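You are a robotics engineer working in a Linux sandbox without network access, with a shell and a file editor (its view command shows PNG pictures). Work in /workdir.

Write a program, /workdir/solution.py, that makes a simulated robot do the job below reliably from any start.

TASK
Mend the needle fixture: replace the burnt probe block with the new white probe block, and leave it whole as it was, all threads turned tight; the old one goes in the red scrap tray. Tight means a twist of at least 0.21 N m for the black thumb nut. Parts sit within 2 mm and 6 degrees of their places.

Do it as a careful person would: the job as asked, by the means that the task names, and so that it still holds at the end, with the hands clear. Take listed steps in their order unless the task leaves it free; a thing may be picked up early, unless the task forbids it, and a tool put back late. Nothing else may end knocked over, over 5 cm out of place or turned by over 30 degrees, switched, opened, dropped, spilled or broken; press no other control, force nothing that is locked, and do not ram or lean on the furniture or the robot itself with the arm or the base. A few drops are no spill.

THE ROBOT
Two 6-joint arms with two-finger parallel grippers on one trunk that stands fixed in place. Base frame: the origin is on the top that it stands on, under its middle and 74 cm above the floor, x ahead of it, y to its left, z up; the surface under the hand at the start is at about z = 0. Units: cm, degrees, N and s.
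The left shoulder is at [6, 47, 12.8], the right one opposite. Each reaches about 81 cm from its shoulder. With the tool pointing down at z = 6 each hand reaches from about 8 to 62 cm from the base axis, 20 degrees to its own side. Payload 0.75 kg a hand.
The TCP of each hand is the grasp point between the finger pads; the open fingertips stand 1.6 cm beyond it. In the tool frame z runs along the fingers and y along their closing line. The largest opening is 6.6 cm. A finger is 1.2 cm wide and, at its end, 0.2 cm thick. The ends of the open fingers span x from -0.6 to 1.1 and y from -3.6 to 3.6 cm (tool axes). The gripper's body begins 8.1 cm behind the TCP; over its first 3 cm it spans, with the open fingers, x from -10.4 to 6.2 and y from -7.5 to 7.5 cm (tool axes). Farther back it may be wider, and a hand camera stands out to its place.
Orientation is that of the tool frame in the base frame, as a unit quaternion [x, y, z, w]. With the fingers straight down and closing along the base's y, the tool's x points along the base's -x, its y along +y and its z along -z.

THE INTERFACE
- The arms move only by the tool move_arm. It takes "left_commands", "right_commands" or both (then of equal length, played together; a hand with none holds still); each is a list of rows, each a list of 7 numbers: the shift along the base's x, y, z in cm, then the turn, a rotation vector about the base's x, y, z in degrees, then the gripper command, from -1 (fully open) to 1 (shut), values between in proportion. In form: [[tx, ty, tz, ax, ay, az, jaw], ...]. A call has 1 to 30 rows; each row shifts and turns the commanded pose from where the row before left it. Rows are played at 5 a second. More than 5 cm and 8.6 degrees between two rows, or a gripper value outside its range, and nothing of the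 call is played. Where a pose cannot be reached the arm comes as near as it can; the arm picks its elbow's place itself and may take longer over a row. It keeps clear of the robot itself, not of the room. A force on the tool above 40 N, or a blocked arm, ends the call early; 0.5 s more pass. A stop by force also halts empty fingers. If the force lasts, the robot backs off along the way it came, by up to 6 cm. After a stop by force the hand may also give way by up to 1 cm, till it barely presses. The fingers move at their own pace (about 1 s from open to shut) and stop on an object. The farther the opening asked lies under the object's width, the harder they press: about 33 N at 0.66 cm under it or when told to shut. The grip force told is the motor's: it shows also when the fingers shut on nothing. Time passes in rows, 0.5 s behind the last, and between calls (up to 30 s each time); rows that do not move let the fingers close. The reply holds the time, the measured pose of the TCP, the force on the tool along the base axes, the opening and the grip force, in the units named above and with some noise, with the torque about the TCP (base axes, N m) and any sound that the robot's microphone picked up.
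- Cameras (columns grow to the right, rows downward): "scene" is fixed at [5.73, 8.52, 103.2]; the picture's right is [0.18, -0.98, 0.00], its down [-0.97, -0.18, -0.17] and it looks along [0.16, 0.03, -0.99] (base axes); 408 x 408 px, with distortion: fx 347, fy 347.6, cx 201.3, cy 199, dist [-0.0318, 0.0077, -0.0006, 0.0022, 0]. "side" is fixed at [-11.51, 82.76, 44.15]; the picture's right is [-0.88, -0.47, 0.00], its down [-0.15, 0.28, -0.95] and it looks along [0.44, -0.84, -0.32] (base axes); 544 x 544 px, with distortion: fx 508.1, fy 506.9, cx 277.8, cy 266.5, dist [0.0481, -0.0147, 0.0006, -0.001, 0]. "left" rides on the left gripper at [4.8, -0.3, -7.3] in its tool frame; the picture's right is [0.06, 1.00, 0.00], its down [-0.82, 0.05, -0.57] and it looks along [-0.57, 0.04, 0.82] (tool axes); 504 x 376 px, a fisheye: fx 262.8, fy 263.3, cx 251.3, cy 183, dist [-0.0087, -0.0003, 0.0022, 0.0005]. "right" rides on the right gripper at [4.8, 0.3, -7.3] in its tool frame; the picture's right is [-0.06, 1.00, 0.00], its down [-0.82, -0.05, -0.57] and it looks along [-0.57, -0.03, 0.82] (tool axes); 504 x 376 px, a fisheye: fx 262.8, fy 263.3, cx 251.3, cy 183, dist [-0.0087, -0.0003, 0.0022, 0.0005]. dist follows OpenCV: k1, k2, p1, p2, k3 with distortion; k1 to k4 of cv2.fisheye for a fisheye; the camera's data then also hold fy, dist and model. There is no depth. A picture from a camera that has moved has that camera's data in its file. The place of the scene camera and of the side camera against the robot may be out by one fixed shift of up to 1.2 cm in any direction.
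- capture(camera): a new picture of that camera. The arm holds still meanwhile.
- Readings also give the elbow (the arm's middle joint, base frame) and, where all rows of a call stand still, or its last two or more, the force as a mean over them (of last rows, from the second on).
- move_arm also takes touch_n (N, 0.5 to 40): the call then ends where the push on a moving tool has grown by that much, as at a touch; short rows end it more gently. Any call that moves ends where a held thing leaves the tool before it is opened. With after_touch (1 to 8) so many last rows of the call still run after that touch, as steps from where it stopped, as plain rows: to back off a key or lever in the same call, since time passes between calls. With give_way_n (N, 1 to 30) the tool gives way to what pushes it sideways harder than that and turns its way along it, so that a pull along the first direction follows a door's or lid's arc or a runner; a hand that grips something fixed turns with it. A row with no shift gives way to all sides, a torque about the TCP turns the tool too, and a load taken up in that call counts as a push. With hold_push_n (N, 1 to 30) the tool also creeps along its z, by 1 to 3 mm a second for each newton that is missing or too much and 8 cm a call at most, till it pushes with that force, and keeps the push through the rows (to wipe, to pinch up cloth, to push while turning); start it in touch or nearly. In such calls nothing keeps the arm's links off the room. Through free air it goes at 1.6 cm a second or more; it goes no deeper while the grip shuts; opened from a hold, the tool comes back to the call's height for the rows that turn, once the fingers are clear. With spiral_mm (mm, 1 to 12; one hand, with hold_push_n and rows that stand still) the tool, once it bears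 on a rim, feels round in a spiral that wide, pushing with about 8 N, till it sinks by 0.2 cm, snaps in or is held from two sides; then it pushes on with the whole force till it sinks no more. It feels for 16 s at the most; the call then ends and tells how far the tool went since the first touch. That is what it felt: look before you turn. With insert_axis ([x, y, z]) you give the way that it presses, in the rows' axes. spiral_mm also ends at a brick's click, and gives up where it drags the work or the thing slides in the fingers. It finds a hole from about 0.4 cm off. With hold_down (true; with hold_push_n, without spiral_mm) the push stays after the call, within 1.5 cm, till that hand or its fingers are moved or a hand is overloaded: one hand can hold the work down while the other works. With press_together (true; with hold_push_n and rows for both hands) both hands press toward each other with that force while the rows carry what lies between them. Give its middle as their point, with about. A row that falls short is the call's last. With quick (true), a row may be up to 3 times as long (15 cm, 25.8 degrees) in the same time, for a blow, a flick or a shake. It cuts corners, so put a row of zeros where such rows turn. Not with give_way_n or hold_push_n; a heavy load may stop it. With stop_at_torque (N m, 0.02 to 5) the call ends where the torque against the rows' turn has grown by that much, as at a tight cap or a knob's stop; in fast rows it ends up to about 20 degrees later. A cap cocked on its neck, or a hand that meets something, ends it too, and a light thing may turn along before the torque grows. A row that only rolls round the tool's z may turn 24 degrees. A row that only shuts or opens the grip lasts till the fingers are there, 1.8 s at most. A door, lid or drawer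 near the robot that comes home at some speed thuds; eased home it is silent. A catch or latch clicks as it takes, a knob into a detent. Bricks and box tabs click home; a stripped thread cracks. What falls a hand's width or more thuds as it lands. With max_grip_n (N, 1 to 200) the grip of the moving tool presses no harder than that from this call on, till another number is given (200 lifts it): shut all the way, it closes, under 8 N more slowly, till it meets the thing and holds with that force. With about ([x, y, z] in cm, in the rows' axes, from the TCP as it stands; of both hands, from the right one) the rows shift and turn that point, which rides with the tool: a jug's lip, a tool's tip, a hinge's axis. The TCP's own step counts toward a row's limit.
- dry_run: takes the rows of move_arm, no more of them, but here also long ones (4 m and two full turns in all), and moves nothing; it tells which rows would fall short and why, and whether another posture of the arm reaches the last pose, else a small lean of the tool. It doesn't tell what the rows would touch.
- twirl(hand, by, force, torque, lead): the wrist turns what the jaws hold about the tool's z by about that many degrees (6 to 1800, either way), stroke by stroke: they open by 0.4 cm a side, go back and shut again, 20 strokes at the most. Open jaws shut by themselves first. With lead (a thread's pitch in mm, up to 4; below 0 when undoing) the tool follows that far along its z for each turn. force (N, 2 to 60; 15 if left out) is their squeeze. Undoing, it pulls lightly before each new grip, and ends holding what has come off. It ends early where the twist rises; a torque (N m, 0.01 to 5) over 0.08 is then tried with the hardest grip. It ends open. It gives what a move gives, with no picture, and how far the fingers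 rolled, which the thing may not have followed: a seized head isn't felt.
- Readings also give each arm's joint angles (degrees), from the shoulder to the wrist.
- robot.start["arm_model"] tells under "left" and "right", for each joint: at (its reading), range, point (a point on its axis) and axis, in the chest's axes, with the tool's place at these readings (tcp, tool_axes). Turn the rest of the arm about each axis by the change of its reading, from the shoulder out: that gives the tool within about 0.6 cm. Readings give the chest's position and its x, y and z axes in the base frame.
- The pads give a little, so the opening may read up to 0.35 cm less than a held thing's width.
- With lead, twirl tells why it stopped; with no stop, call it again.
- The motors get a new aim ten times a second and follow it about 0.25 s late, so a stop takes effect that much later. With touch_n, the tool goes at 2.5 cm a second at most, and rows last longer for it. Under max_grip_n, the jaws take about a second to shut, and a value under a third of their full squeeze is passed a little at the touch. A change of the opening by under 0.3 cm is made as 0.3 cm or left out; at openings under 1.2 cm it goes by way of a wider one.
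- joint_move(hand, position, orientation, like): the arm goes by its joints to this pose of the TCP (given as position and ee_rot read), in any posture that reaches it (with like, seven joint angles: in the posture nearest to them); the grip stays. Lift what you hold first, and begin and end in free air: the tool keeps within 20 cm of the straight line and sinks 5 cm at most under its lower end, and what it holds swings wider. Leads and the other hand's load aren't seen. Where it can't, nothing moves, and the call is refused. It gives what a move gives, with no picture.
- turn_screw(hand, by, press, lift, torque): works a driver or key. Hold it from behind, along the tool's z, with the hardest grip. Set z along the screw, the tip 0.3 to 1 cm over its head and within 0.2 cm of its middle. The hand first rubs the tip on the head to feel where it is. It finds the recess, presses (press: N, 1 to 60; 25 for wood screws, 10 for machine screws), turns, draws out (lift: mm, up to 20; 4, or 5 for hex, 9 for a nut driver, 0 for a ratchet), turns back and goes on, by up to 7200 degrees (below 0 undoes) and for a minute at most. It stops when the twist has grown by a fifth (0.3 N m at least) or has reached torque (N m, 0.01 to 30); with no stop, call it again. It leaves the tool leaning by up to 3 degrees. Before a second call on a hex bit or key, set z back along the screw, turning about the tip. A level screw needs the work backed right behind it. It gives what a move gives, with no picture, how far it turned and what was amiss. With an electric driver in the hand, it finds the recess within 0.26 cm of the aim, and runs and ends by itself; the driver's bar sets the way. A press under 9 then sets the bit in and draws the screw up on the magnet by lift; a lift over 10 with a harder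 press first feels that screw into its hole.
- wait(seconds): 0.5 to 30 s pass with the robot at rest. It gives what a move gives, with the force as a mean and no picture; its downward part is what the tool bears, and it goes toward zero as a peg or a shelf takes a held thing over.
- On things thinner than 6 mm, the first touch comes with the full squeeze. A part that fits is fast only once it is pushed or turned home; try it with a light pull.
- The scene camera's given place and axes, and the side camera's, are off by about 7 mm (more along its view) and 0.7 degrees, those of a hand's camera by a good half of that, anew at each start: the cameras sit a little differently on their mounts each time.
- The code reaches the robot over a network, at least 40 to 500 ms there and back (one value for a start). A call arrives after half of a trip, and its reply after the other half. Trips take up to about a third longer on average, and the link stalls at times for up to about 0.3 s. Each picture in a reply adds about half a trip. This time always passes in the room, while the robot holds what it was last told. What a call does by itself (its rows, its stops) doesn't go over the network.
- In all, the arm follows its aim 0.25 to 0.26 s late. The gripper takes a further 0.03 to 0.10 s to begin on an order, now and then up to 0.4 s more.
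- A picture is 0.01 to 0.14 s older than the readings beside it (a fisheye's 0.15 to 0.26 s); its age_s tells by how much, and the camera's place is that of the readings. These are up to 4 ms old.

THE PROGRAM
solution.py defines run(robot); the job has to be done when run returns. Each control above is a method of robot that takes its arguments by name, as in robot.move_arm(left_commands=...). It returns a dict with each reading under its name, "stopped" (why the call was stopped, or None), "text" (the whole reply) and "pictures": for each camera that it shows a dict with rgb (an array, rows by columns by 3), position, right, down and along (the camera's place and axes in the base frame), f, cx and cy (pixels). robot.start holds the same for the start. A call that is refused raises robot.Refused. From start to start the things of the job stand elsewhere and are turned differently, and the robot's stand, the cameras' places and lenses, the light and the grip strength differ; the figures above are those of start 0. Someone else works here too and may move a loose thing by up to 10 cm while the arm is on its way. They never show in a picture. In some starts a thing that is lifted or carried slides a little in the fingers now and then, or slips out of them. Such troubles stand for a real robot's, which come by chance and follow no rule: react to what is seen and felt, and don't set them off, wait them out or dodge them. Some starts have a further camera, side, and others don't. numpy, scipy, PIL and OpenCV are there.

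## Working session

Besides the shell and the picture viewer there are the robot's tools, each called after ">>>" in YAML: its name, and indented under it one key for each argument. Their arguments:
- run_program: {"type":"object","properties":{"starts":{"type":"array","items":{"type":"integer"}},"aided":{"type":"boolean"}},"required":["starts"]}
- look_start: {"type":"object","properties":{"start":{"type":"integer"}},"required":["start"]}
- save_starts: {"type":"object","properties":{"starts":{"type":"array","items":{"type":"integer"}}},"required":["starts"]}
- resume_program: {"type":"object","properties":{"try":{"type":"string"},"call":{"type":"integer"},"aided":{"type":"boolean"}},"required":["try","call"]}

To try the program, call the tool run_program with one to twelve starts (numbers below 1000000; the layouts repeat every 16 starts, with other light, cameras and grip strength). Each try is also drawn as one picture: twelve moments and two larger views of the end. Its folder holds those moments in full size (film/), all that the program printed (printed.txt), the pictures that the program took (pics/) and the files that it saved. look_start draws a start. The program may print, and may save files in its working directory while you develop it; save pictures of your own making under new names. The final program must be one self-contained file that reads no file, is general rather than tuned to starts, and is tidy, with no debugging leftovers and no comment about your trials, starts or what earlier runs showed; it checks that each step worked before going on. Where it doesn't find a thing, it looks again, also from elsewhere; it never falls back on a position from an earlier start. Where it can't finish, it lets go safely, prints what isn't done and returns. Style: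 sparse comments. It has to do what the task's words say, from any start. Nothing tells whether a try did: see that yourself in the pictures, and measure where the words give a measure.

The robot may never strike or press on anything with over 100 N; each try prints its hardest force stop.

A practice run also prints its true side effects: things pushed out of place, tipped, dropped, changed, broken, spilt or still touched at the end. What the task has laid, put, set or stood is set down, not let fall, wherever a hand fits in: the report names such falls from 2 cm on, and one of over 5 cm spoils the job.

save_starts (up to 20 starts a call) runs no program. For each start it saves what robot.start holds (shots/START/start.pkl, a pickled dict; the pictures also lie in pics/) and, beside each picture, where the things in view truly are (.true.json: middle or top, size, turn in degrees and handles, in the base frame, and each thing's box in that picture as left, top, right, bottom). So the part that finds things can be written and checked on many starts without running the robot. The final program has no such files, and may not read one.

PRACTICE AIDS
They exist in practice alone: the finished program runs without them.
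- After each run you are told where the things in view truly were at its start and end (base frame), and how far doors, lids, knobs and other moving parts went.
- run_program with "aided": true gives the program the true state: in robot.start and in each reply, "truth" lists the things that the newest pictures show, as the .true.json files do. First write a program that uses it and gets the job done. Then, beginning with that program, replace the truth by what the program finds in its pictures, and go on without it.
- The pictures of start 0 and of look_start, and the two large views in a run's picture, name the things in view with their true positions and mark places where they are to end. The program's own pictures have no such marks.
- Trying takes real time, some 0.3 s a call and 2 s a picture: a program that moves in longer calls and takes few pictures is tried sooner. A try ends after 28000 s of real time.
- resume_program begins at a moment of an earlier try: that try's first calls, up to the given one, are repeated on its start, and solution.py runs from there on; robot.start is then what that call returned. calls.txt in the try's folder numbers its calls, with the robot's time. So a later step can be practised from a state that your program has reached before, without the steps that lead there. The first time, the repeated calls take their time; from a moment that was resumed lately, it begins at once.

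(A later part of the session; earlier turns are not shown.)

```bash
cd /workdir && ls && ls dev && grep -n "def sink" -A70 dev/*.py | head -150
```

```text
dev
final.py
mk.sh
pics
runs
shots
solution.py
start0
tmp
an1.py
arm.py
base.py
dbg.py
dims2.py
e1.py
e10.py
e2.py
e3.py
e4.py
e5.py
e6.py
e7.py
e8.py
e9.py
ex.py
find.py
fing.pkl
fing.py
fing2.py
fixba.py
head.py
job.py
kin.py
main.py
off.py
old
parts.py
replay.py
rp.py
sub.py
t.py
tail.py
vis.py
dev/job.py:613:    def sink(self, goal, rest, wiggle=0.0):
dev/job.py-614-        """Lowers the load in light steps, circling a little where it stalls; tells how far above `rest` it stays."""
dev/job.py-615-        arm = self.arm
dev/job.py-616-        above, stalls, step = arm.pose[2, 3] - goal[2, 3], 0, 0.75
dev/job.py-617-        while stalls < 4:
dev/job.py-618-            depth = max(above - (0.45 if stalls else step), rest - 0.4)
dev/job.py-619-            path = arm.line(raised(goal, depth), 0.3)
dev/job.py-620-            if stalls and wiggle:
dev/job.py-621-                end, r = path[-1], wiggle * stalls
dev/job.py-622-                path += [flat(r * np.cos(a), r * np.sin(a), 0, 0) @ end for a in turns(450, 45)] + [end, end]
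dev/job.py-623-            arm.follow(path, False)
dev/job.py-624-            was, above = above, arm.pose[2, 3] - goal[2, 3]
dev/job.py-625-            note('sink', stalls, depth, dg(gap(arm.pose, goal)), arm.force)
dev/job.py-626-            if above < rest + 0.22 and depth < rest - 0.2:
dev/job.py-627-                break
dev/job.py-628-            stalls, step = (stalls + 1, 0.75) if above > (was + depth) / 2 - 0.03 else (0, 1.0)
dev/job.py-629-        return above - rest
dev/job.py-630-
dev/job.py-631-    def let_go(self, state):
dev/job.py-632-        arm, part = self.arm, self.arm.held
dev/job.py-633-        part.pose, part.state, part.measured = level(arm.pose @ arm.in_hand), state, True
dev/job.py-634-        arm.held, start = None, arm.pose
dev/job.py-635-        arm.grip(part.gape())
dev/job.py-636-        # a finger that brushes the part can catch on it
dev/job.py-637-        for aside, pull in ((0, 9), (0.3, 9), (-0.3, 9), (0, 20)):
dev/job.py-638-            if arm.draw_up(start @ flat(0, aside, 0, 0), part.size[2] + 3.2 - part.hold, pull):
dev/job.py-639-                return
dev/job.py-640-        raise Snag(f'the fingers do not come clear of the {part.name}')
dev/job.py-641-
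dev/job.py-642-    def put(self, spot):
dev/job.py-643-        arm, part = self.arm, self.arm.held
dev/job.py-644-        try:
dev/job.py-645-            self.travel(raised(spot, 2.5) @ inv(arm.in_hand))
dev/job.py-646-            sight = Sight(arm)
dev/job.py-647-            self.see_held(sight)
dev/job.py-648-            ground, seen, _ = chart(sight.view, sight.eye, spot[:2, 3], 3, 0, sight.mask)
dev/job.py-649-            note('red', (red(ground) * seen).mean())
dev/job.py-650-            if (red(ground) * seen).mean() > 0.1:
dev/job.py-651-                raise Snag(f'the tray is in the way of the {part.name}')
dev/job.py-652-            arm.settle(raised(spot, 1) @ inv(arm.in_hand), 0.4, 0.5, 1.5, 2)
dev/job.py-653-            if self.sink(spot @ inv(arm.in_hand), 0.15) > 0.65:
dev/job.py-654-                raise Snag(f'something is in the way of the {part.name}')
dev/job.py-655-        except Snag:
dev/job.py-656-            if arm.grips(part):
dev/job.py-657-                self.blocked.append((spot, *part.size))
dev/job.py-658-            raise
dev/job.py-659-        self.let_go('lying')
dev/job.py-660-        if not self.see_loose(Sight(arm), part):
dev/job.py-661-            part.state = 'lost'
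dev/job.py-662-            raise Snag(f'the {part.name} is not where it was put')
dev/job.py-663-
dev/job.py-664-    def lay_down(self):
dev/job.py-665-        """Sets the load down by touch alone."""
dev/job.py-666-        part = self.arm.held
dev/job.py-667-        goal = self.free_spot(part, [self.arm]) @ part.hand_pose()
dev/job.py-668-        self.travel(raised(goal, 4))
dev/job.py-669-        self.sink(goal, 0)
dev/job.py-670-        self.let_go('lost')
dev/job.py-671-
dev/job.py-672-    # The steps of the job
dev/job.py-673-
dev/job.py-674-    def over_seat(self, part, rise, roll=None):
dev/job.py-675-        """Brings the hand over a part's seat and looks at the fixture."""
dev/job.py-676-        arm = self.arm
dev/job.py-677-        if roll is None:
dev/job.py-678-            part.turn = min(turns(360, 180), key=lambda turn: abs(arm.roll(self.fixture @ downward([0, 0, 0], turn))))
dev/job.py-679-        for z in (13.5, part.seat[2, 3] + part.hold + rise):
dev/job.py-680-            p = apply(self.fixture, [part.seat[0, 3], 0, z])
dev/job.py-681-            self.travel(downward(p, yaw_of(self.fixture) + part.turn) if roll is None else arm.facing(p, roll))
dev/job.py-682-            if z == 13.5 and not self.see_fixture(Sight(arm)):
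dev/job.py-683-                self.study_fixture()
```

```bash
cd /workdir && cat dev/arm.py
```

```text
# how far each joint's command has to lead before friction lets it move
SLACK = np.radians([0.12, 0.9, 0.25, 0.12, 0.17, 0.15])
FINE = np.radians([0.05, 0.15, 0.15, 0.2, 0.2, 0.25])
# bends the elbow and keeps the hand's pitch
DRAW_IN = np.array([0, -0.5, 1, 0, -0.5, 0])
OPENING = 6.6
ROLL = 160
WRIST = 20


class Snag(Exception):
    """A step went wrong and may be tried again."""


def read_pose(reply, hand):
    return pose_of(Rot.from_quat(reply[hand + '_ee_rot']).as_matrix(), reply[hand + '_position'])


def hanging(T):
    """Where the TCP would be if the hand hung straight down from the same wrist."""
    return T[:3, 3] - WRIST * (T[:3, 2] + Z)


class Sight:
    """A hand camera's picture with its place and the fingers masked."""

    def __init__(self, arm):
        self.view = View(arm.link.capture(camera=arm.hand)['pictures'][arm.hand])
        self.mask = finger_mask(self.view, inv(arm.mount), arm.width)
        self.arm = arm

    @property
    def eye(self):
        return self.arm.pose @ self.arm.mount


class Arm:
    """One arm: keeps track of its commanded pose and of how far its readings lie from the truth."""

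    def __init__(self, link, hand):
        self.link, self.hand = link, hand
        self.chain = Chain(link.start, hand)
        self.shoulder = self.chain.point[0, :2]
        self.side, self.sense = np.sign(self.shoulder[1]), np.sign(self.chain.axis[5, 2])
        self.bias, self.cov, self.anchor = np.zeros(6), None, None
        read = read_pose(link.start, hand)
        plumb = downward(read[:3, 3], 0)
        self.aim = self.chain.solve(pose_of(rot(0.7 * gap(plumb, read)[3:]) @ plumb[:3, :3], read[:3, 3]), self.joints)
        self.lead, self.slack, self.way = self.aim - self.joints, SLACK, np.zeros(6)
        self.doubt = np.array([np.diag(np.square([0.02, 0.35 * s])) for s in SLACK])
        self.jaw, self.least_bend = -1.0, np.radians(29)
        self.mount = self.given_mount = inv(read) @ View(link.start['pictures'][hand]).given
        self.held = self.in_hand = None
        self.barred = []

    @property
    def joints(self):
        seed = np.radians(self.link.last[self.hand + '_joint angles'])[self.chain.keep]
        return self.chain.solve(read_pose(self.link.last, self.hand), seed)

    @property
    def pose(self):
        return self.chain.forward(self.joints + self.bias)

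    @property
    def width(self):
        return self.link.last[self.hand + '_width']

    @property
    def force(self):
        return np.array(self.link.last[self.hand + '_contact_force'])

    @property
    def twist(self):
        return self.link.last[self.hand + '_ft_torque'][2]

    @property
    def wrist(self):
        return self.sense * np.degrees(self.aim[5])

    def grips(self, part):
        return abs(self.width - part.width()) < 0.35

    def distance(self, p):
        return np.linalg.norm(p[..., :2] - self.shoulder, axis=-1)

    def bearing(self, p):
        return np.arctan2(p[..., 1] - self.shoulder[1], p[..., 0] - self.shoulder[0])

    def roll(self, T):
        return wrap(heading(T) - self.bearing(T[:3, 3]))

    def facing(self, p, roll=0):
        return downward(p, self.bearing(np.asarray(p)) + np.radians(roll))

    @staticmethod
    def span(z):
        """How far from the shoulder the hand works well, pointing down at this height."""
        return np.sqrt(59.5 ** 2 - (np.minimum(z, 40) + 7.65) ** 2)

    def reaches(self, p, least=16):
        return (self.distance(p) < self.span(p[..., 2])) & (self.distance(p) > least) & (np.abs(self.bearing(p)) < 2.3)

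    def gets_to(self, p):
        """Whether the hand reaches this place on the table with the arm clear of the camera mast."""
        way = p[:2] - self.shoulder
        nearest = self.shoulder + np.clip(-self.shoulder @ way / (way @ way), 0, 1) * way
        return self.reaches(p + 7 * Z, 11) and np.linalg.norm(nearest) > 8

    def cramp(self, p):
        """By how much a place is so near that the upper arm would lean out over the side of its base."""
        aside = np.maximum(np.abs(np.sin(self.bearing(p))), 0.1)
        upright = 5.8 + np.sqrt(30 ** 2 - (23.2 - np.clip(p[..., 2], 0, 40)) ** 2)
        return np.maximum(upright - 6 / aside - self.distance(p), 0)

    def eased(self, T, most=4.0, rise=0.0):
        """The pose moved away from the shoulder, so that the upper arm stays clear of a wall beside it."""
        p = hanging(T)
        return flat(*(p[:2] - self.shoulder) * min(self.cramp(p + rise * Z), most) / self.distance(p), 0, 0) @ T

    def crowding(self, p):
        """By how much the wrist has to lean out for the hand to work at this place."""
        return max(self.cramp(p) - 2, 19 - self.distance(p), 0)

    def leaned(self, T):
        p = hanging(T)
        axis = rot([0, 0, self.bearing(p)]) @ Y
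        return pose_of(rot(axis * min(self.crowding(p), 12) / WRIST) @ T[:3, :3], T[:3, 3])

    def within_reach(self, T):
        p = hanging(T)
        d = self.distance(p)
        return flat(*(p[:2] - self.shoulder) * (np.clip(d, 15.5, self.span(p[2]) + 0.5) / d - 1), 0, 0) @ T

    def send(self, rows, **options):
        """Plays rows of shift, turn and jaw; tells whether a rising twist ended them."""
        rows = [[float(x) for x in row] for row in rows]
        for i in range(0, len(rows), 30):
            reply = self.link.move_arm(**{self.hand + '_commands': rows[i:i + 30]}, **options)
            if reply['stopped']:
                self.aim, self.way = self.joints, np.zeros(6)
                if 'torque grew' not in reply['stopped']:
                    raise Snag(reply['stopped'])
                return True
            if 'out of reach' in reply['text']:
                self.aim, self.way = self.joints + self.lead, np.zeros(6)
                self.least_bend += np.radians(3) * (self.aim[2] < np.pi / 2)
                raise Snag(f'the {self.hand} arm fell short')
        return False

    def line(self, goal, step):
        """Poses from here to the goal, turning the way round that the wrist allows."""
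        here = self.pose
        now = self.sense * (self.joints[5] + self.bias[5])
        spin = self.roll(goal) - now + self.bearing(goal[:3, 3]) - self.bearing(here[:3, 3])
        spin += wrap(heading(goal) - heading(here) - spin)
        tilt = rotvec(goal[:3, :3] @ (rot([0, 0, spin]) @ here[:3, :3]).T)
        shift = goal[:3, 3] - here[:3, 3]
        n = max(2, int(np.ceil(max(np.linalg.norm(shift) / step, np.degrees(abs(spin) + np.linalg.norm(tilt)) / 7.5))))
        return [pose_of(rot(tilt * s) @ rot([0, 0, spin * s]) @ here[:3, :3], here[:3, 3] + shift * s)
                for s in np.arange(1, n + 1) / n]

    def follow(self, path, free=True, width=None):
        start = self.joints
        q, aim, way, rows = start, self.aim, self.way, [] if width is None else [self.set_jaw(width)]
        for k, T in enumerate(path):
            ahead = self.chain.solve(self.within_reach(T), q + self.bias) - self.bias
            way = np.where(np.abs(ahead - q) * len(path) > FINE, np.sign(ahead - q), way)
            q = ahead
            new = q + self.lead + (way if k else (way + self.way) / 2) * self.slack
            new += max(self.least_bend - new[2], 0) * DRAW_IN
            new = np.clip(new, *(self.chain.range.T + [[0.03], [-0.03]]))
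            d = gap(self.chain.forward(new), self.chain.forward(aim))
            d[3:] = np.degrees(d[3:])
            m = int(max(np.linalg.norm(d[:3]) / 4.9, np.linalg.norm(d[3:]) / 8.5)) + 1
            rows += [[*(d / m), self.jaw]] * m
            aim = new
        self.send(rows + [[0] * 6 + [self.jaw]])
        self.aim, self.way = aim, way
        note('followed', self.hand, len(path), round(self.distance(self.chain.forward(start)[:3, 3])), round(self.distance(path[-1][:3, 3])), dg(gap(self.pose, self.within_reach(path[-1]))))
        if self.held and not self.grips(self.held):
            raise Snag(f'the {self.held.name} has slipped out of the fingers')
        if free:
            self.adapt(np.abs(self.joints - start)[1:3].sum())

    def adapt(self, travel):
        """Kalman update, joint by joint, of the command's steady lead and of the friction's slack."""
        self.doubt += np.diag([np.radians(0.12) ** 2 + (0.012 * travel) ** 2, np.radians(0.015) ** 2])
        H = np.c_[np.ones(6), self.way]
        PH = np.einsum('jab,jb->ja', self.doubt, H)
        K = PH / ((H * PH).sum(1) + np.radians(0.18) ** 2)[:, None]
        miss = self.aim - self.joints - self.lead - self.way * self.slack
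        self.lead, self.slack = self.lead + K[:, 0] * miss, np.clip(self.slack + K[:, 1] * miss, 0.4 * SLACK, 2 * SLACK)
        self.doubt -= K[:, :, None] * PH[:, None]

    def move(self, goal, step=2.5, free=True, width=None):
        self.follow(self.line(goal, step), free, width)

    def settle(self, goal, off=0.08, rise=0.2, turn=0.8, tries=5):
        for _ in range(tries):
            e = gap(goal, self.pose)
            if np.hypot(*e[:2]) < off and abs(e[2]) < rise and np.degrees(np.linalg.norm(e[3:])) < turn:
                break
            self.move(goal, 1.2)
            if self.force[2] > 12 and self.pose[2, 3] > goal[2, 3] + 0.3:
                self.barred.append(goal)
                raise Snag('the hand has come down on something')

    def draw_up(self, start, by, pull):
        """Rises from a pose in short steps; comes back where it takes more than this pull, and tells if it got up."""
        for rise in np.linspace(0, by, int(by / 0.91) + 2)[1:]:
            self.move(raised(start, rise), 0.45)
            note('lift', dg(gap(self.pose, start)), self.force)
            if self.force[2] < -pull:
                self.move(start, 0.45, False)
                return False
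        return True

    def set_jaw(self, width):
        self.jaw = float(np.clip(1 - 2 * width / OPENING, -1, 1))
        return [0] * 6 + [self.jaw]

    def relax(self):
        """Takes the strain against friction off the shoulder and the elbow."""
        aim = self.aim.copy()
        aim[1:3] -= self.way[1:3] * self.slack[1:3]
        d = gap(self.chain.forward(aim), self.chain.forward(self.aim))
        self.aim, self.way = aim, self.way * [1, 0, 0, 1, 1, 1]
        self.send([[*d[:3], *np.degrees(d[3:]), self.jaw]])

    def grip(self, width, **options):
        self.send([self.set_jaw(width)] * 2, **options)

    def stroke(self, to, width=None, step=23, **options):
        """Sets the fingers, then turns the last joint alone to an angle, anticlockwise from above."""
        angle = (to - self.wrist) * self.sense
        n = max(1, int(np.ceil(abs(angle) / step)))
        rows = [] if width is None else [self.set_jaw(width)]
        rows += [[0, 0, 0, *(self.chain.jacobian(self.aim)[1][3:, 5] * angle / n), self.jaw]] * n
        stopped = self.send(rows, **options)
        if not stopped:
            self.aim[5] += np.radians(angle)
        return stopped

    def calibrate(self, view):
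        """Finds the camera's true place on the hand from the fingers' edges; tells whether they were seen."""
        T0, shape = inv(self.given_mount), finger_shape(self.width)
        sigma = np.r_[[0.8] * 3, [np.radians(0.25)] * 3]
        starts = [T for dz in np.arange(-2, 2.1, 0.5)
                  for T in best_shifts(view, shape, T0 @ flat(0, 0, dz, 0), reach=40, keep=2)]
        fits = [fit(view, shape, T0, sigma, pivot=self.given_mount[:3, 3], start=s) for s in starts]
        f = max(fits, key=lambda f: f.count)
        self.mount = inv(f.pose)
        note('calibrate', f.count, f.share)
        return f.share > 0.8

    def learn(self, seen, still):
        """Kalman update of the joint offsets from a sight of the fixture, which stands level on the table."""
        q = self.joints
        T, J = self.chain.jacobian(q + self.bias)
        fixture = T @ self.mount @ seen
        place = np.array([*fixture[:2, 3], yaw_of(fixture)])
        if self.cov is None:
            spread = np.radians([1.5, 1.2, 1.5, 3, 3, 4])
            self.cov, self.anchor = np.diag(np.square(np.r_[np.zeros(6), 1.5, 1.5, np.radians(2)])), place
            self.cov[:6, :6] = np.linalg.inv(np.diag(spread ** -2) + J[:3].T @ J[:3] / 0.6 ** 2)
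        elif not still or np.abs(place - self.anchor)[:2].max() > 2 or abs(wrap(place[2] - self.anchor[2])) > 0.1:
            self.cov[6:, 6:] += np.diag(np.square([3, 3, 0.2]))
            self.anchor = place
        measured = flat(*self.anchor[:2], 0, self.anchor[2]) @ inv(seen) @ inv(self.mount)
        lever = T[:3, 3] - [*self.anchor[:2], 0]
        H = np.c_[J, -np.r_[X, 0, 0, 0], -np.r_[Y, 0, 0, 0], -np.r_[np.cross(Z, lever), Z]]
        noise = np.diag(np.square(np.r_[[0.12] * 3, np.radians([0.3] * 3)]))
        self.update(H, gap(measured, T), noise)
        note('learn', dg(gap(measured, T)))

    def agree(self, anchor, cov):
        """Takes in where the other arm has the fixture."""
        miss = anchor - self.anchor
        self.update(np.eye(9)[6:], np.r_[miss[:2], wrap(miss[2])], cov)

    def update(self, H, miss, noise):
        K = self.cov @ H.T @ np.linalg.inv(H @ self.cov @ H.T + noise)
        self.cov = self.cov - K @ H @ self.cov
        self.bias, self.anchor = self.bias + (K @ miss)[:6], self.anchor + (K @ miss)[6:]
```

```bash
cd /workdir && sed -n 1,420p dev/job.py
```

```text
TRAVEL = 0.75
# twists as read, which takes in up to 0.09 N m of the wrist's friction
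TIGHT, FIRM = 0.32, 0.36
MAST_BERTH = 16
SLANTS = 0, 0.3, 0.55
WASHED_OUT = 235
WORKPLACE, NEAREST, FARTHEST = np.array([22, 0]), -4, 44


class Stuck(Exception):
    """The job can't be finished."""


class Part:
    """A part that is 'seated' in the fixture, 'held', 'lying' about, 'lost' or 'scrapped'."""

    def __init__(self, name, shape, pattern, tint, seat, size, hold, across):
        """`size` is half its length, half its width and its height; it is gripped `hold` above its foot."""
        self.name, self.shape, self.pattern, self.tint, self.seat = name, shape, pattern, tint, seat
        self.size, self.hold, self.across = np.array(size), hold, across
        self.round = size[0] == size[1]
        self.state, self.pose, self.home = 'seated', None, None
        self.turn = self.aside = self.slant = 0.0
        self.measured = self.fallen = False

    def gripped(self, turn, aside, slant):
        """The part as gripped another way: with the hand turned, aside on a rail of the plate, or slanting."""
        other = copy.copy(self)
        other.turn, other.aside, other.slant = turn, aside, slant
        return other

    def hand_pose(self, rise=0.0):
        return downward([0, self.aside, self.hold + rise], self.turn) @ nudge(np.r_[0, 0, 0, self.slant * Y], Z)

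    def endwise(self):
        return not self.round and abs(np.sin(self.turn)) > 0.5

    def width(self):
        """The opening that the fingers read when they grip it."""
        return RAIL_WIDTH if self.aside else self.across + 2 * (self.size[0] - self.size[1]) * self.endwise()

    def gape(self):
        return min(OPENING, self.width() + (1.2 if self.round or self.aside else 1.5))

    def box(self):
        return level(self.pose), *self.size[:2], self.pose[2, 3] + self.size @ np.abs(self.pose[2, :3])

    def outline(self):
        return np.array([[x, y, 0] for x in np.linspace(-1, 1, int(self.size[0]) + 1) for y in (-1, 1)]) * self.size

    def has_its_colour(self, view, T):
        a = turns(360, 15)
        ring = np.c_[np.cos(a), np.sin(a)]
        ring = ring if self.round else ring / np.abs(ring).max(1)[:, None]
        rim = np.c_[ring * (self.size[:2] - 0.25), np.full(len(a), NUT_HEIGHT if self.round else BLOCK_HEIGHT)]
        return self.tint(colours(view, view.project(apply(T, rim)))).mean() > 0.2


def hand_points(width):
    """Points on the outside of the fingers and the gripper's body, in the tool frame; the +y side comes first."""
    w = width / 2
    finger = [[x, w + y, z] for x1, y, z in ((0.7, 0.3, 1.6), (1, 0.75, 0.5), (1.2, 1.2, -0.6), (1.5, 1.75, -1.5),
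                                             (1.8, 2.3, -2.5), (2.4, 4.2, -4)) for x in (-x1, x1)]
    body = [[x, 7.5, -8.1] for x in (-10.4, -6, -2, 2, 6.2)] + [[x, y, -8.1] for x in (-10.4, 7.5) for y in (0, 3.7)]
    side = np.array(finger + body)
    return np.vstack([side, side * [1, -1, 1]])


def outside(P, box):
    """How far points lie beside and above an upright box."""
    pose, half_x, half_y, height = box
    Q = apply(inv(pose), P)
    return np.linalg.norm(np.maximum(np.abs(Q[..., :2]) - [half_x, half_y], 0), axis=-1), P[..., 2] - height


def room(P, boxes):
    """Least distance between the boxes and each set of points."""
    gaps = (outside(P, box) for box in boxes)
    return np.min([np.hypot(beside, np.maximum(above, 0)).min(-1) for beside, above in gaps], axis=0)


def perched(T):
    """Whether a part with this pose lies on something other than the table alone."""
    return T[2, 3] > 0.9 or lean(T) > 4


def placed(points, spots, yaw):
    return spots[:, None] + points @ rot([0, 0, yaw]).T


class Job:
    def __init__(self, link):
        self.link = link
        self.arms = [Arm(link, hand) for hand in ('left', 'right')]
        self.arm = None
        top, pocket = flat(0, 0, BASE_TOP, 0), flat(0, 0, POCKET_FLOOR, 0)
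        studs = [flat(x, 0, NUT_SEAT, 0) for x in (-STUD_X, STUD_X)]
        self.nuts = [Part('thumb nut', nut_shape(), NUT_PATTERN, black, stud, (1.5, 1.5, 1.6), 2.2, 2.87)
                     for stud in studs]
        self.plate = Part('guide plate', add_plate(Shape(), 0), PLATE_PATTERN, green, top, (10, 2.7, 2.6), 2.4, 5.35)
        self.old = Part('burnt block', block_shape(), BURNT_PATTERN, brown, pocket, (1.8, 1.3, 4.1), 3.3, 2.5)
        self.new = Part('white block', block_shape(), WHITE_PATTERN, cream, pocket, (1.8, 1.3, 4.1), 3.3, 2.5)
        self.new.state = 'lost'
        self.parts = self.nuts + [self.plate, self.old, self.new]
        self.fixture = self.tray = self.table = None
        self.scene_shift = np.zeros(3)
        self.undisturbed, self.loosened, self.blocked = set(), False, []

    # Moving about

    def obstacles(self, but=None):
        boxes = [(np.eye(4), 4.5, 4.5, 9), (np.eye(4), 2.5, 2.5, 100)]
        if self.fixture is not None:
            boxes += [(level(self.fixture), 11, 5.2, 3.3), (level(self.fixture), 10.3, 2.7, 8)]
        if self.tray is not None and but != 'tray':
            boxes.append((self.tray, 6.5, 5, 4.5 if self.old.state == 'scrapped' else 2.8))
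        return boxes + [part.box() for part in self.parts if part.state == 'lying' and part is not but]

    def clear_height(self, T):
        """The least height at which the hand and its load pass over everything at this place."""
        arm = self.arm
        points = hand_points(arm.width)
        if arm.held:
            points = np.vstack([points, apply(arm.in_hand, arm.held.outline())])
        P = apply(T, points)
        rises = [1.8 - P[:, 2].min()]
        for box in self.obstacles()[2:]:
            beside, above = outside(P, box)
            rises += list(1.0 - above[beside < 2])
        return T[2, 3] + max(rises)

    def travel(self, goal):
        """Goes to a pose over the things on the table and round the camera mast."""
        arm = self.arm
        goal, here = arm.within_reach(goal), arm.pose

        def outward(T):
            T = arm.eased(T, 20, max(14 - T[2, 3], 0))
            wrist = hanging(T)[:2]
            T[:2, 3] += wrist * max(MAST_BERTH / np.linalg.norm(wrist) - 1, 0)
            return T

        path = [here] + arm.line(goal, 2.5)
        if np.linalg.norm(gap(goal, here) * [1, 1, 0, 0, 0, 15]) > 5:
            path = [here] + stepped([here] + [outward(T) for T in path[1:]] + [goal])
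        sag = min(0.15 * np.hypot(*gap(goal, here)[:2]), 2.5)
        need = np.array([max(T[2, 3], self.clear_height(T) + sag) for T in path])
        xy = np.array([T[:2, 3] for T in path])
        heights = (need - 1.5 * np.linalg.norm(xy[:, None] - xy, axis=2)).max(1)
        path = stepped([here] + [raised(T, z - T[2, 3]) for T, z in zip(path, heights)] + [goal])
        if path:
            arm.follow(path)

    def viewpoint(self, T):
        """The pose moved clear of the camera mast and of the things on the table."""
        T = self.arm.leaned(self.arm.eased(T))
        away = np.arctan2(T[1, 3], T[0, 3])
        while room(apply(T, hand_points(self.arm.width)), self.obstacles()[:2]) < 3:
            T = flat(0.4 * np.cos(away), 0.4 * np.sin(away), 0, 0) @ T
        return raised(T, max(self.clear_height(T) - T[2, 3], 0))

    def look_from(self, p, roll=0):
        self.travel(self.viewpoint(self.arm.facing(p, roll)))
        return Sight(self.arm)

    def park(self):
        if self.arm:
            self.travel(self.arm.facing([28, self.arm.side * 43, 17]))
        self.arm = None

    def use(self, arm):
        if self.arm not in (None, arm):
            self.park()
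        self.arm = arm
        return arm

    def nearest(self, T):
        return min(self.arms, key=lambda arm: arm.distance(T[:3, 3]))

    # Looking

    def from_above(self):
        view = View(self.link.capture(camera='scene')['pictures']['scene'])
        return view, flat(*self.scene_shift, 0) @ view.given

    def scene(self):
        """Takes the hands out of the way and looks from above."""
        self.park()
        return self.from_above()

    def scene_search(self, part):
        view, eye = self.scene()
        if np.median(view.rgb) > WASHED_OUT:
            return []
        bare = BareTable(view, eye)
        found = search(view, eye, part.pattern, WORKPLACE, 42, keep=8)
        found = [(T, score, bare.around(T[:3, 3], 4.5)) for T, score in found]
        found = [f for f in found if part is self.plate or (f[2] > 0.3 and not self.taken(f[0], part))]
        return [f[0] for f in sorted(found, key=lambda f: -f[1] - 0.5 * f[2])]

    def sweep(self, pattern):
        """Yields what the hands' cameras find of a pattern, all over the table."""
        for roll in (0, 90, -90):
            for x, y in ((24, 9), (24, 27), (10, 21), (12, 33), (24, -9), (24, -27), (10, -21), (12, -33)):
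                self.use(self.nearest(flat(x, y, 0, 0)))
                sight = self.look_from([x, y, 17], roll)
                found = search(sight.view, sight.eye, pattern, np.array([x, y]), 17, sight.mask)
                note('sweep', x, y, roll, [(T[:2, 3], score) for T, score in found])
                yield from (T for T, score in found if score > 0.45)

    def spot(self, pattern, name, picture):
        found = search(*picture, pattern, WORKPLACE, 42)
        pose = found[0][0] if found and found[0][1] > 0.5 else next(self.sweep(pattern), None)
        if pose is None:
            raise Snag(f'the {name} is not to be seen')
        return pose

    def taken(self, T, part):
        """Whether something else is known to stand at this place."""
        return any(outside(T[:3, 3], box)[0] < 0.3 for box in self.obstacles(part))

    def finger_views(self):
        """Yields pictures of the open fingers, each against other ground."""
        arm = self.arm
        yield View(self.link.start['pictures'][arm.hand])
        for x, y, roll in ((24, 30, 0), (26, 16, 40), (30, 42, -40)):
            yield self.look_from([x, arm.side * y, 17], arm.side * roll).view

    def survey(self):
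        for arm in self.arms:
            self.use(arm)
            if not any(arm.calibrate(view) for view in self.finger_views()):
                raise Snag(f'the {arm.hand} camera does not show the fingers')
        view, eye = self.scene()
        self.fixture = self.spot(SHUT_PATTERN, 'fixture', (view, eye))
        self.tray = self.spot(TRAY_PATTERN, 'scrap tray', (view, eye))
        roughly = self.fixture
        for arm in sorted(self.arms, key=lambda arm: -arm.distance(self.fixture[:3, 3])):
            self.use(arm)
            self.study_fixture()
        beliefs = [(arm.anchor, arm.cov[6:, 6:]) for arm in self.arms]
        if np.hypot(*(beliefs[0][0] - beliefs[1][0])[:2]) < 4:
            for arm, belief in zip(self.arms, beliefs[::-1]):
                arm.agree(*belief)
            self.fixture = flat(*self.arm.anchor[:2], 0, self.arm.anchor[2])
        shift = np.r_[self.fixture[:2, 3] - roughly[:2, 3], 0]
        if np.linalg.norm(shift) < 4:
            self.scene_shift = self.scene_shift + shift
            self.tray, eye = flat(*shift, 0) @ self.tray, flat(*shift, 0) @ eye
        self.table = BareTable(view, eye)
        note('survey', self.fixture, self.tray, self.scene_shift)

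    def study_fixture(self):
        """Looks at the fixture from a few places, which also shows how the arm's readings are off."""
        arm, seen = self.arm, 0
        for back, z, roll in ((3, 16, 0), (10, 12, 25), (6, 19, -30), (0, 14, 70)):
            p = self.fixture[:3, 3]
            way = arm.bearing(p)
            seen += self.see_fixture(self.look_from([p[0] - back * np.cos(way), p[1] - back * np.sin(way), z], roll))
            if seen == 2:
                return
        if not seen:
            self.fixture = self.alike(self.spot(self.fixture_patterns()[0], 'fixture', self.scene()))
            self.use(arm)
            raise Snag('the fixture was not where it was expected')

    def fixture_patterns(self):
        return {'seated': [SHUT_PATTERN], 'lost': [OPEN_PATTERN, SHUT_PATTERN]}.get(self.plate.state, [OPEN_PATTERN])

    def occluders(self, sight):
        arm = sight.arm
        return [(arm.held.shape, inv(arm.mount) @ arm.in_hand)] if arm.held else []

    def alike(self, T):
        """The fixture looks much the same turned half round; this picks the way it is known to stand."""
        return min((T, T @ flat(0, 0, 0, np.pi)), key=lambda T: abs(wrap(yaw_of(T) - yaw_of(self.fixture))))

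    def see_fixture(self, sight):
        arm, shut = sight.arm, self.plate.state in ('seated', 'lost')
        known, others = arm.cov is not None, self.occluders(sight)
        sigma = [0.7, 0.7, 0.1, 0.004, 0.004, 0.05] if known else [2, 2, 2, 0.08, 0.08, 0.1]

        def guesses():
            hand = flat(*arm.pose[:2, 3], 0, 0)
            for play in (0, 0.08, -0.08) if known else ():
                yield hand @ flat(0, 0, 0, play) @ inv(hand) @ self.fixture
            for pattern in self.fixture_patterns():
                for T, _ in search(sight.view, sight.eye, pattern, self.fixture[:2, 3], 13, sight.mask, 2):
                    yield self.alike(T)

        fits = []
        for guess in guesses():
            T = inv(sight.eye) @ guess
            shape = fixture_shape(shut, self.plate.state == 'lost')
            f = locate(sight.view, shape, T, sigma, sight.mask, others, 22 if known else 30)
            if shut and self.loosened:
                f = fit(sight.view, fixture_shape(shut, True), T, sigma, sight.mask, others, (5, 3, 2, 2), start=f.pose)
            if f.share > 0.65 and f.count > (40 if known else 80):
                fits.append(f)
                if f.share > 0.8:
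                    break
            note('SEE POOR', f.count, f.share)
        if fits:
            f = max(fits, key=lambda f: f.count * f.share)
            arm.learn(f.pose, arm.hand in self.undisturbed)
            self.undisturbed.add(arm.hand)
            self.fixture = sight.eye @ f.pose
            note('see', f.count, f.share, self.fixture, f.spread[:3])
        return bool(fits)

    def look_at_fixture(self):
        sight = Sight(self.arm)
        if self.arm.held:
            self.see_held(sight)
        if not self.see_fixture(sight):
            raise Snag('the fixture is not in sight')
        return sight

    def see_held(self, sight):
        """Measures how the load sits in the fingers."""
        arm, part = sight.arm, sight.arm.held
        guess, pivot = inv(arm.mount) @ arm.in_hand, apply(part.hand_pose(), Z)
        axes = [1, 0, 2, 4, 3, 5] if part.endwise() else range(6)
        sigma = np.take([0.4, 0.2, 0.4, 0.001, 0.06 if part is self.plate else 0.001, 0.004], axes)
        f = locate(sight.view, part.shape, guess, sigma, sight.mask, reach=16, pivot=pivot)
        if f.share < 0.8:
            sigma = np.take([0.6, 0.1, 0.6, 0.01, 0.2, 0.01], axes)
            slants = [np.take([0, 0, 0, 0, a, 0], axes) for a in (0, 0.3, -0.3)]
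            fits = [locate(sight.view, part.shape, guess @ nudge(d, pivot), sigma, sight.mask, reach=24, pivot=pivot)
                    for d in slants]
            tipped = max(fits, key=lambda f: f.count * f.share)
            note('tipped', f.share, tipped.share)
            f = tipped if tipped.share > f.share + 0.1 and tipped.count > f.count else f
        note('held', f.count, f.share, dg(gap(inv(arm.mount @ f.pose), part.hand_pose())))
        in_hand = arm.mount @ f.pose
        if f.share < 0.5 or lean(part.hand_pose() @ in_hand) > 20 or abs(apply(in_hand, pivot)[1]) > 0.25:
            raise Snag(f'the {part.name} has shifted in the fingers')
        arm.in_hand = in_hand

    def see_seated(self, sight, part, rises, least=0.55):
        """Where a part sits against its seat on the fixture, or None where it isn't seen there."""
        seat = inv(sight.eye) @ self.fixture @ part.seat
        sigma = [0.12, 0.12, 1.5, 0.002, 0.002, 0.002] if part.round else [0.15, 0.15, 1.5, 0.02, 0.02, 0.02]
        starts = [seat @ flat(0, 0, z, 0) for z in rises]
        fits = [fit(sight.view, part.shape, seat, sigma, sight.mask, reaches=(6, 4, 3, 2, 2), start=T) for T in starts]
        if max(f.share for f in fits) < 0.7:
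            sigma[:3] = 0.4, 0.4, 0.15
            fits += [locate(sight.view, part.shape, T, sigma, sight.mask, reach=14) for T in starts]
        f = max(fits, key=lambda f: f.count * f.share)
        note('seated', f.count, f.share, dg(gap(inv(seat) @ f.pose, np.eye(4))))
        return (inv(seat) @ f.pose)[:3, 3] if f.share > least and f.count > 20 else None

    def fit_small(self, sight, part):
        """A nut or a block that stands on the table."""
        view, eye = sight.view, sight.eye
        found = search(view, eye, part.pattern, part.pose[:2, 3], 14, sight.mask, 4)
        found.sort(key=lambda c: 0.01 * np.linalg.norm(c[0][:2, 3] - part.pose[:2, 3]) - c[1])
        sigma = [1.5, 1.5, 0.4, 0.025, 0.025, 0.01 if part.round else 0.3]
        for T in [part.pose] * part.measured + [T for T, _ in found]:
            if self.taken(T, part):
                continue
            fits = []
            for turn in [0] if part.round or T is part.pose else turns(180, 22.5):
                guess = flat(*T[:2, 3], 0, yaw_of(part.pose) + turn)
                fits.append(locate(view, part.shape, inv(eye) @ guess, sigma, sight.mask, reach=16))
                if fits[-1].share > 0.9:
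                    break
            f = max(fits, key=lambda f: f.share * f.count)
            note('small', part.name, f.count, f.share, eye @ f.pose)
            clear = f.share > 0.7 and f.count > 30 and part.has_its_colour(view, f.pose)
            if clear and not self.taken(eye @ f.pose, part):
                return f
        return None

    def fit_loose_plate(self, sight):
        """The plate on the table or, after a slip, slanting on top of other things."""
        view, eye, plate = sight.view, sight.eye, self.plate
        slants = [(0, 0), (0, 0.14), (0, -0.14), (0, 0.3), (0, -0.3), (0.35, 0), (-0.35, 0)]

        def guesses():
            if plate.measured:
                yield plate.pose
            for rise in (0, 3, 5.5, 1.5, 7):
                pattern = PLATE_HEIGHT + rise, *plate.pattern[1:]
                for T, _ in search(view, eye, pattern, plate.pose[:2, 3], 14, sight.mask, 2):
                    T = flat(*T[:2, 3], rise, yaw_of(plate.pose) + wrap(2 * (yaw_of(T) - yaw_of(plate.pose))) / 2)
                    for slant in slants if rise else slants[:1]:
                        yield T @ nudge(np.array([0, 0, 0, *slant, 0]), PLATE_HEIGHT * Z)

        best = None
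        for T in guesses():
            sigma = [1.5, 1.5, 1, 0.2, 0.15, 0.3] if perched(T) else [1.5, 1.5, 0.4, 0.025, 0.025, 0.3]
            f = locate(view, plate.shape, inv(eye) @ T, sigma, sight.mask, reach=16, pivot=PLATE_HEIGHT * Z)
            least = best.share if best else 0.82 if perched(eye @ f.pose) else 0.7
            # a plate on its back fits as one that is sunk into the table
            if f.count > 60 and f.share > least and (eye @ f.pose)[2, 3] > -0.8:
                best = f
                note('plate', f.count, f.share, eye @ f.pose)
                if f.share > 0.85:
                    break
        return best

    def see_loose(self, sight, part):
        """Looks for a part round where it was last known, and updates its pose."""
        f = self.fit_loose_plate(sight) if part is self.plate else self.fit_small(sight, part)
        if f:
            part.pose, part.state, part.measured = sight.eye @ f.pose, 'lying', True
            if part is not self.plate or not perched(part.pose):
                part.pose = raised(level(part.pose), part.pose[2, 3])
        return bool(f)

    def see_scrapped(self, sight):
        found = search(sight.view, sight.eye, SCRAP_PATTERN, self.tray[:2, 3], 5, sight.mask, 2)
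        note('scrapped?', [(apply(inv(self.tray), T[:3, 3]), score) for T, score in found])
        return any(score > 0.5 and outside(T[:3, 3], (self.tray, 4.9, 3.4, 0))[0] == 0 for T, score in found)

    def find(self, part):
        """Looks for a part from ever farther away."""
        part.state, part.aside, part.slant, last = 'lost', 0.0, 0.0, part.pose
        seat = self.fixture @ part.seat
```

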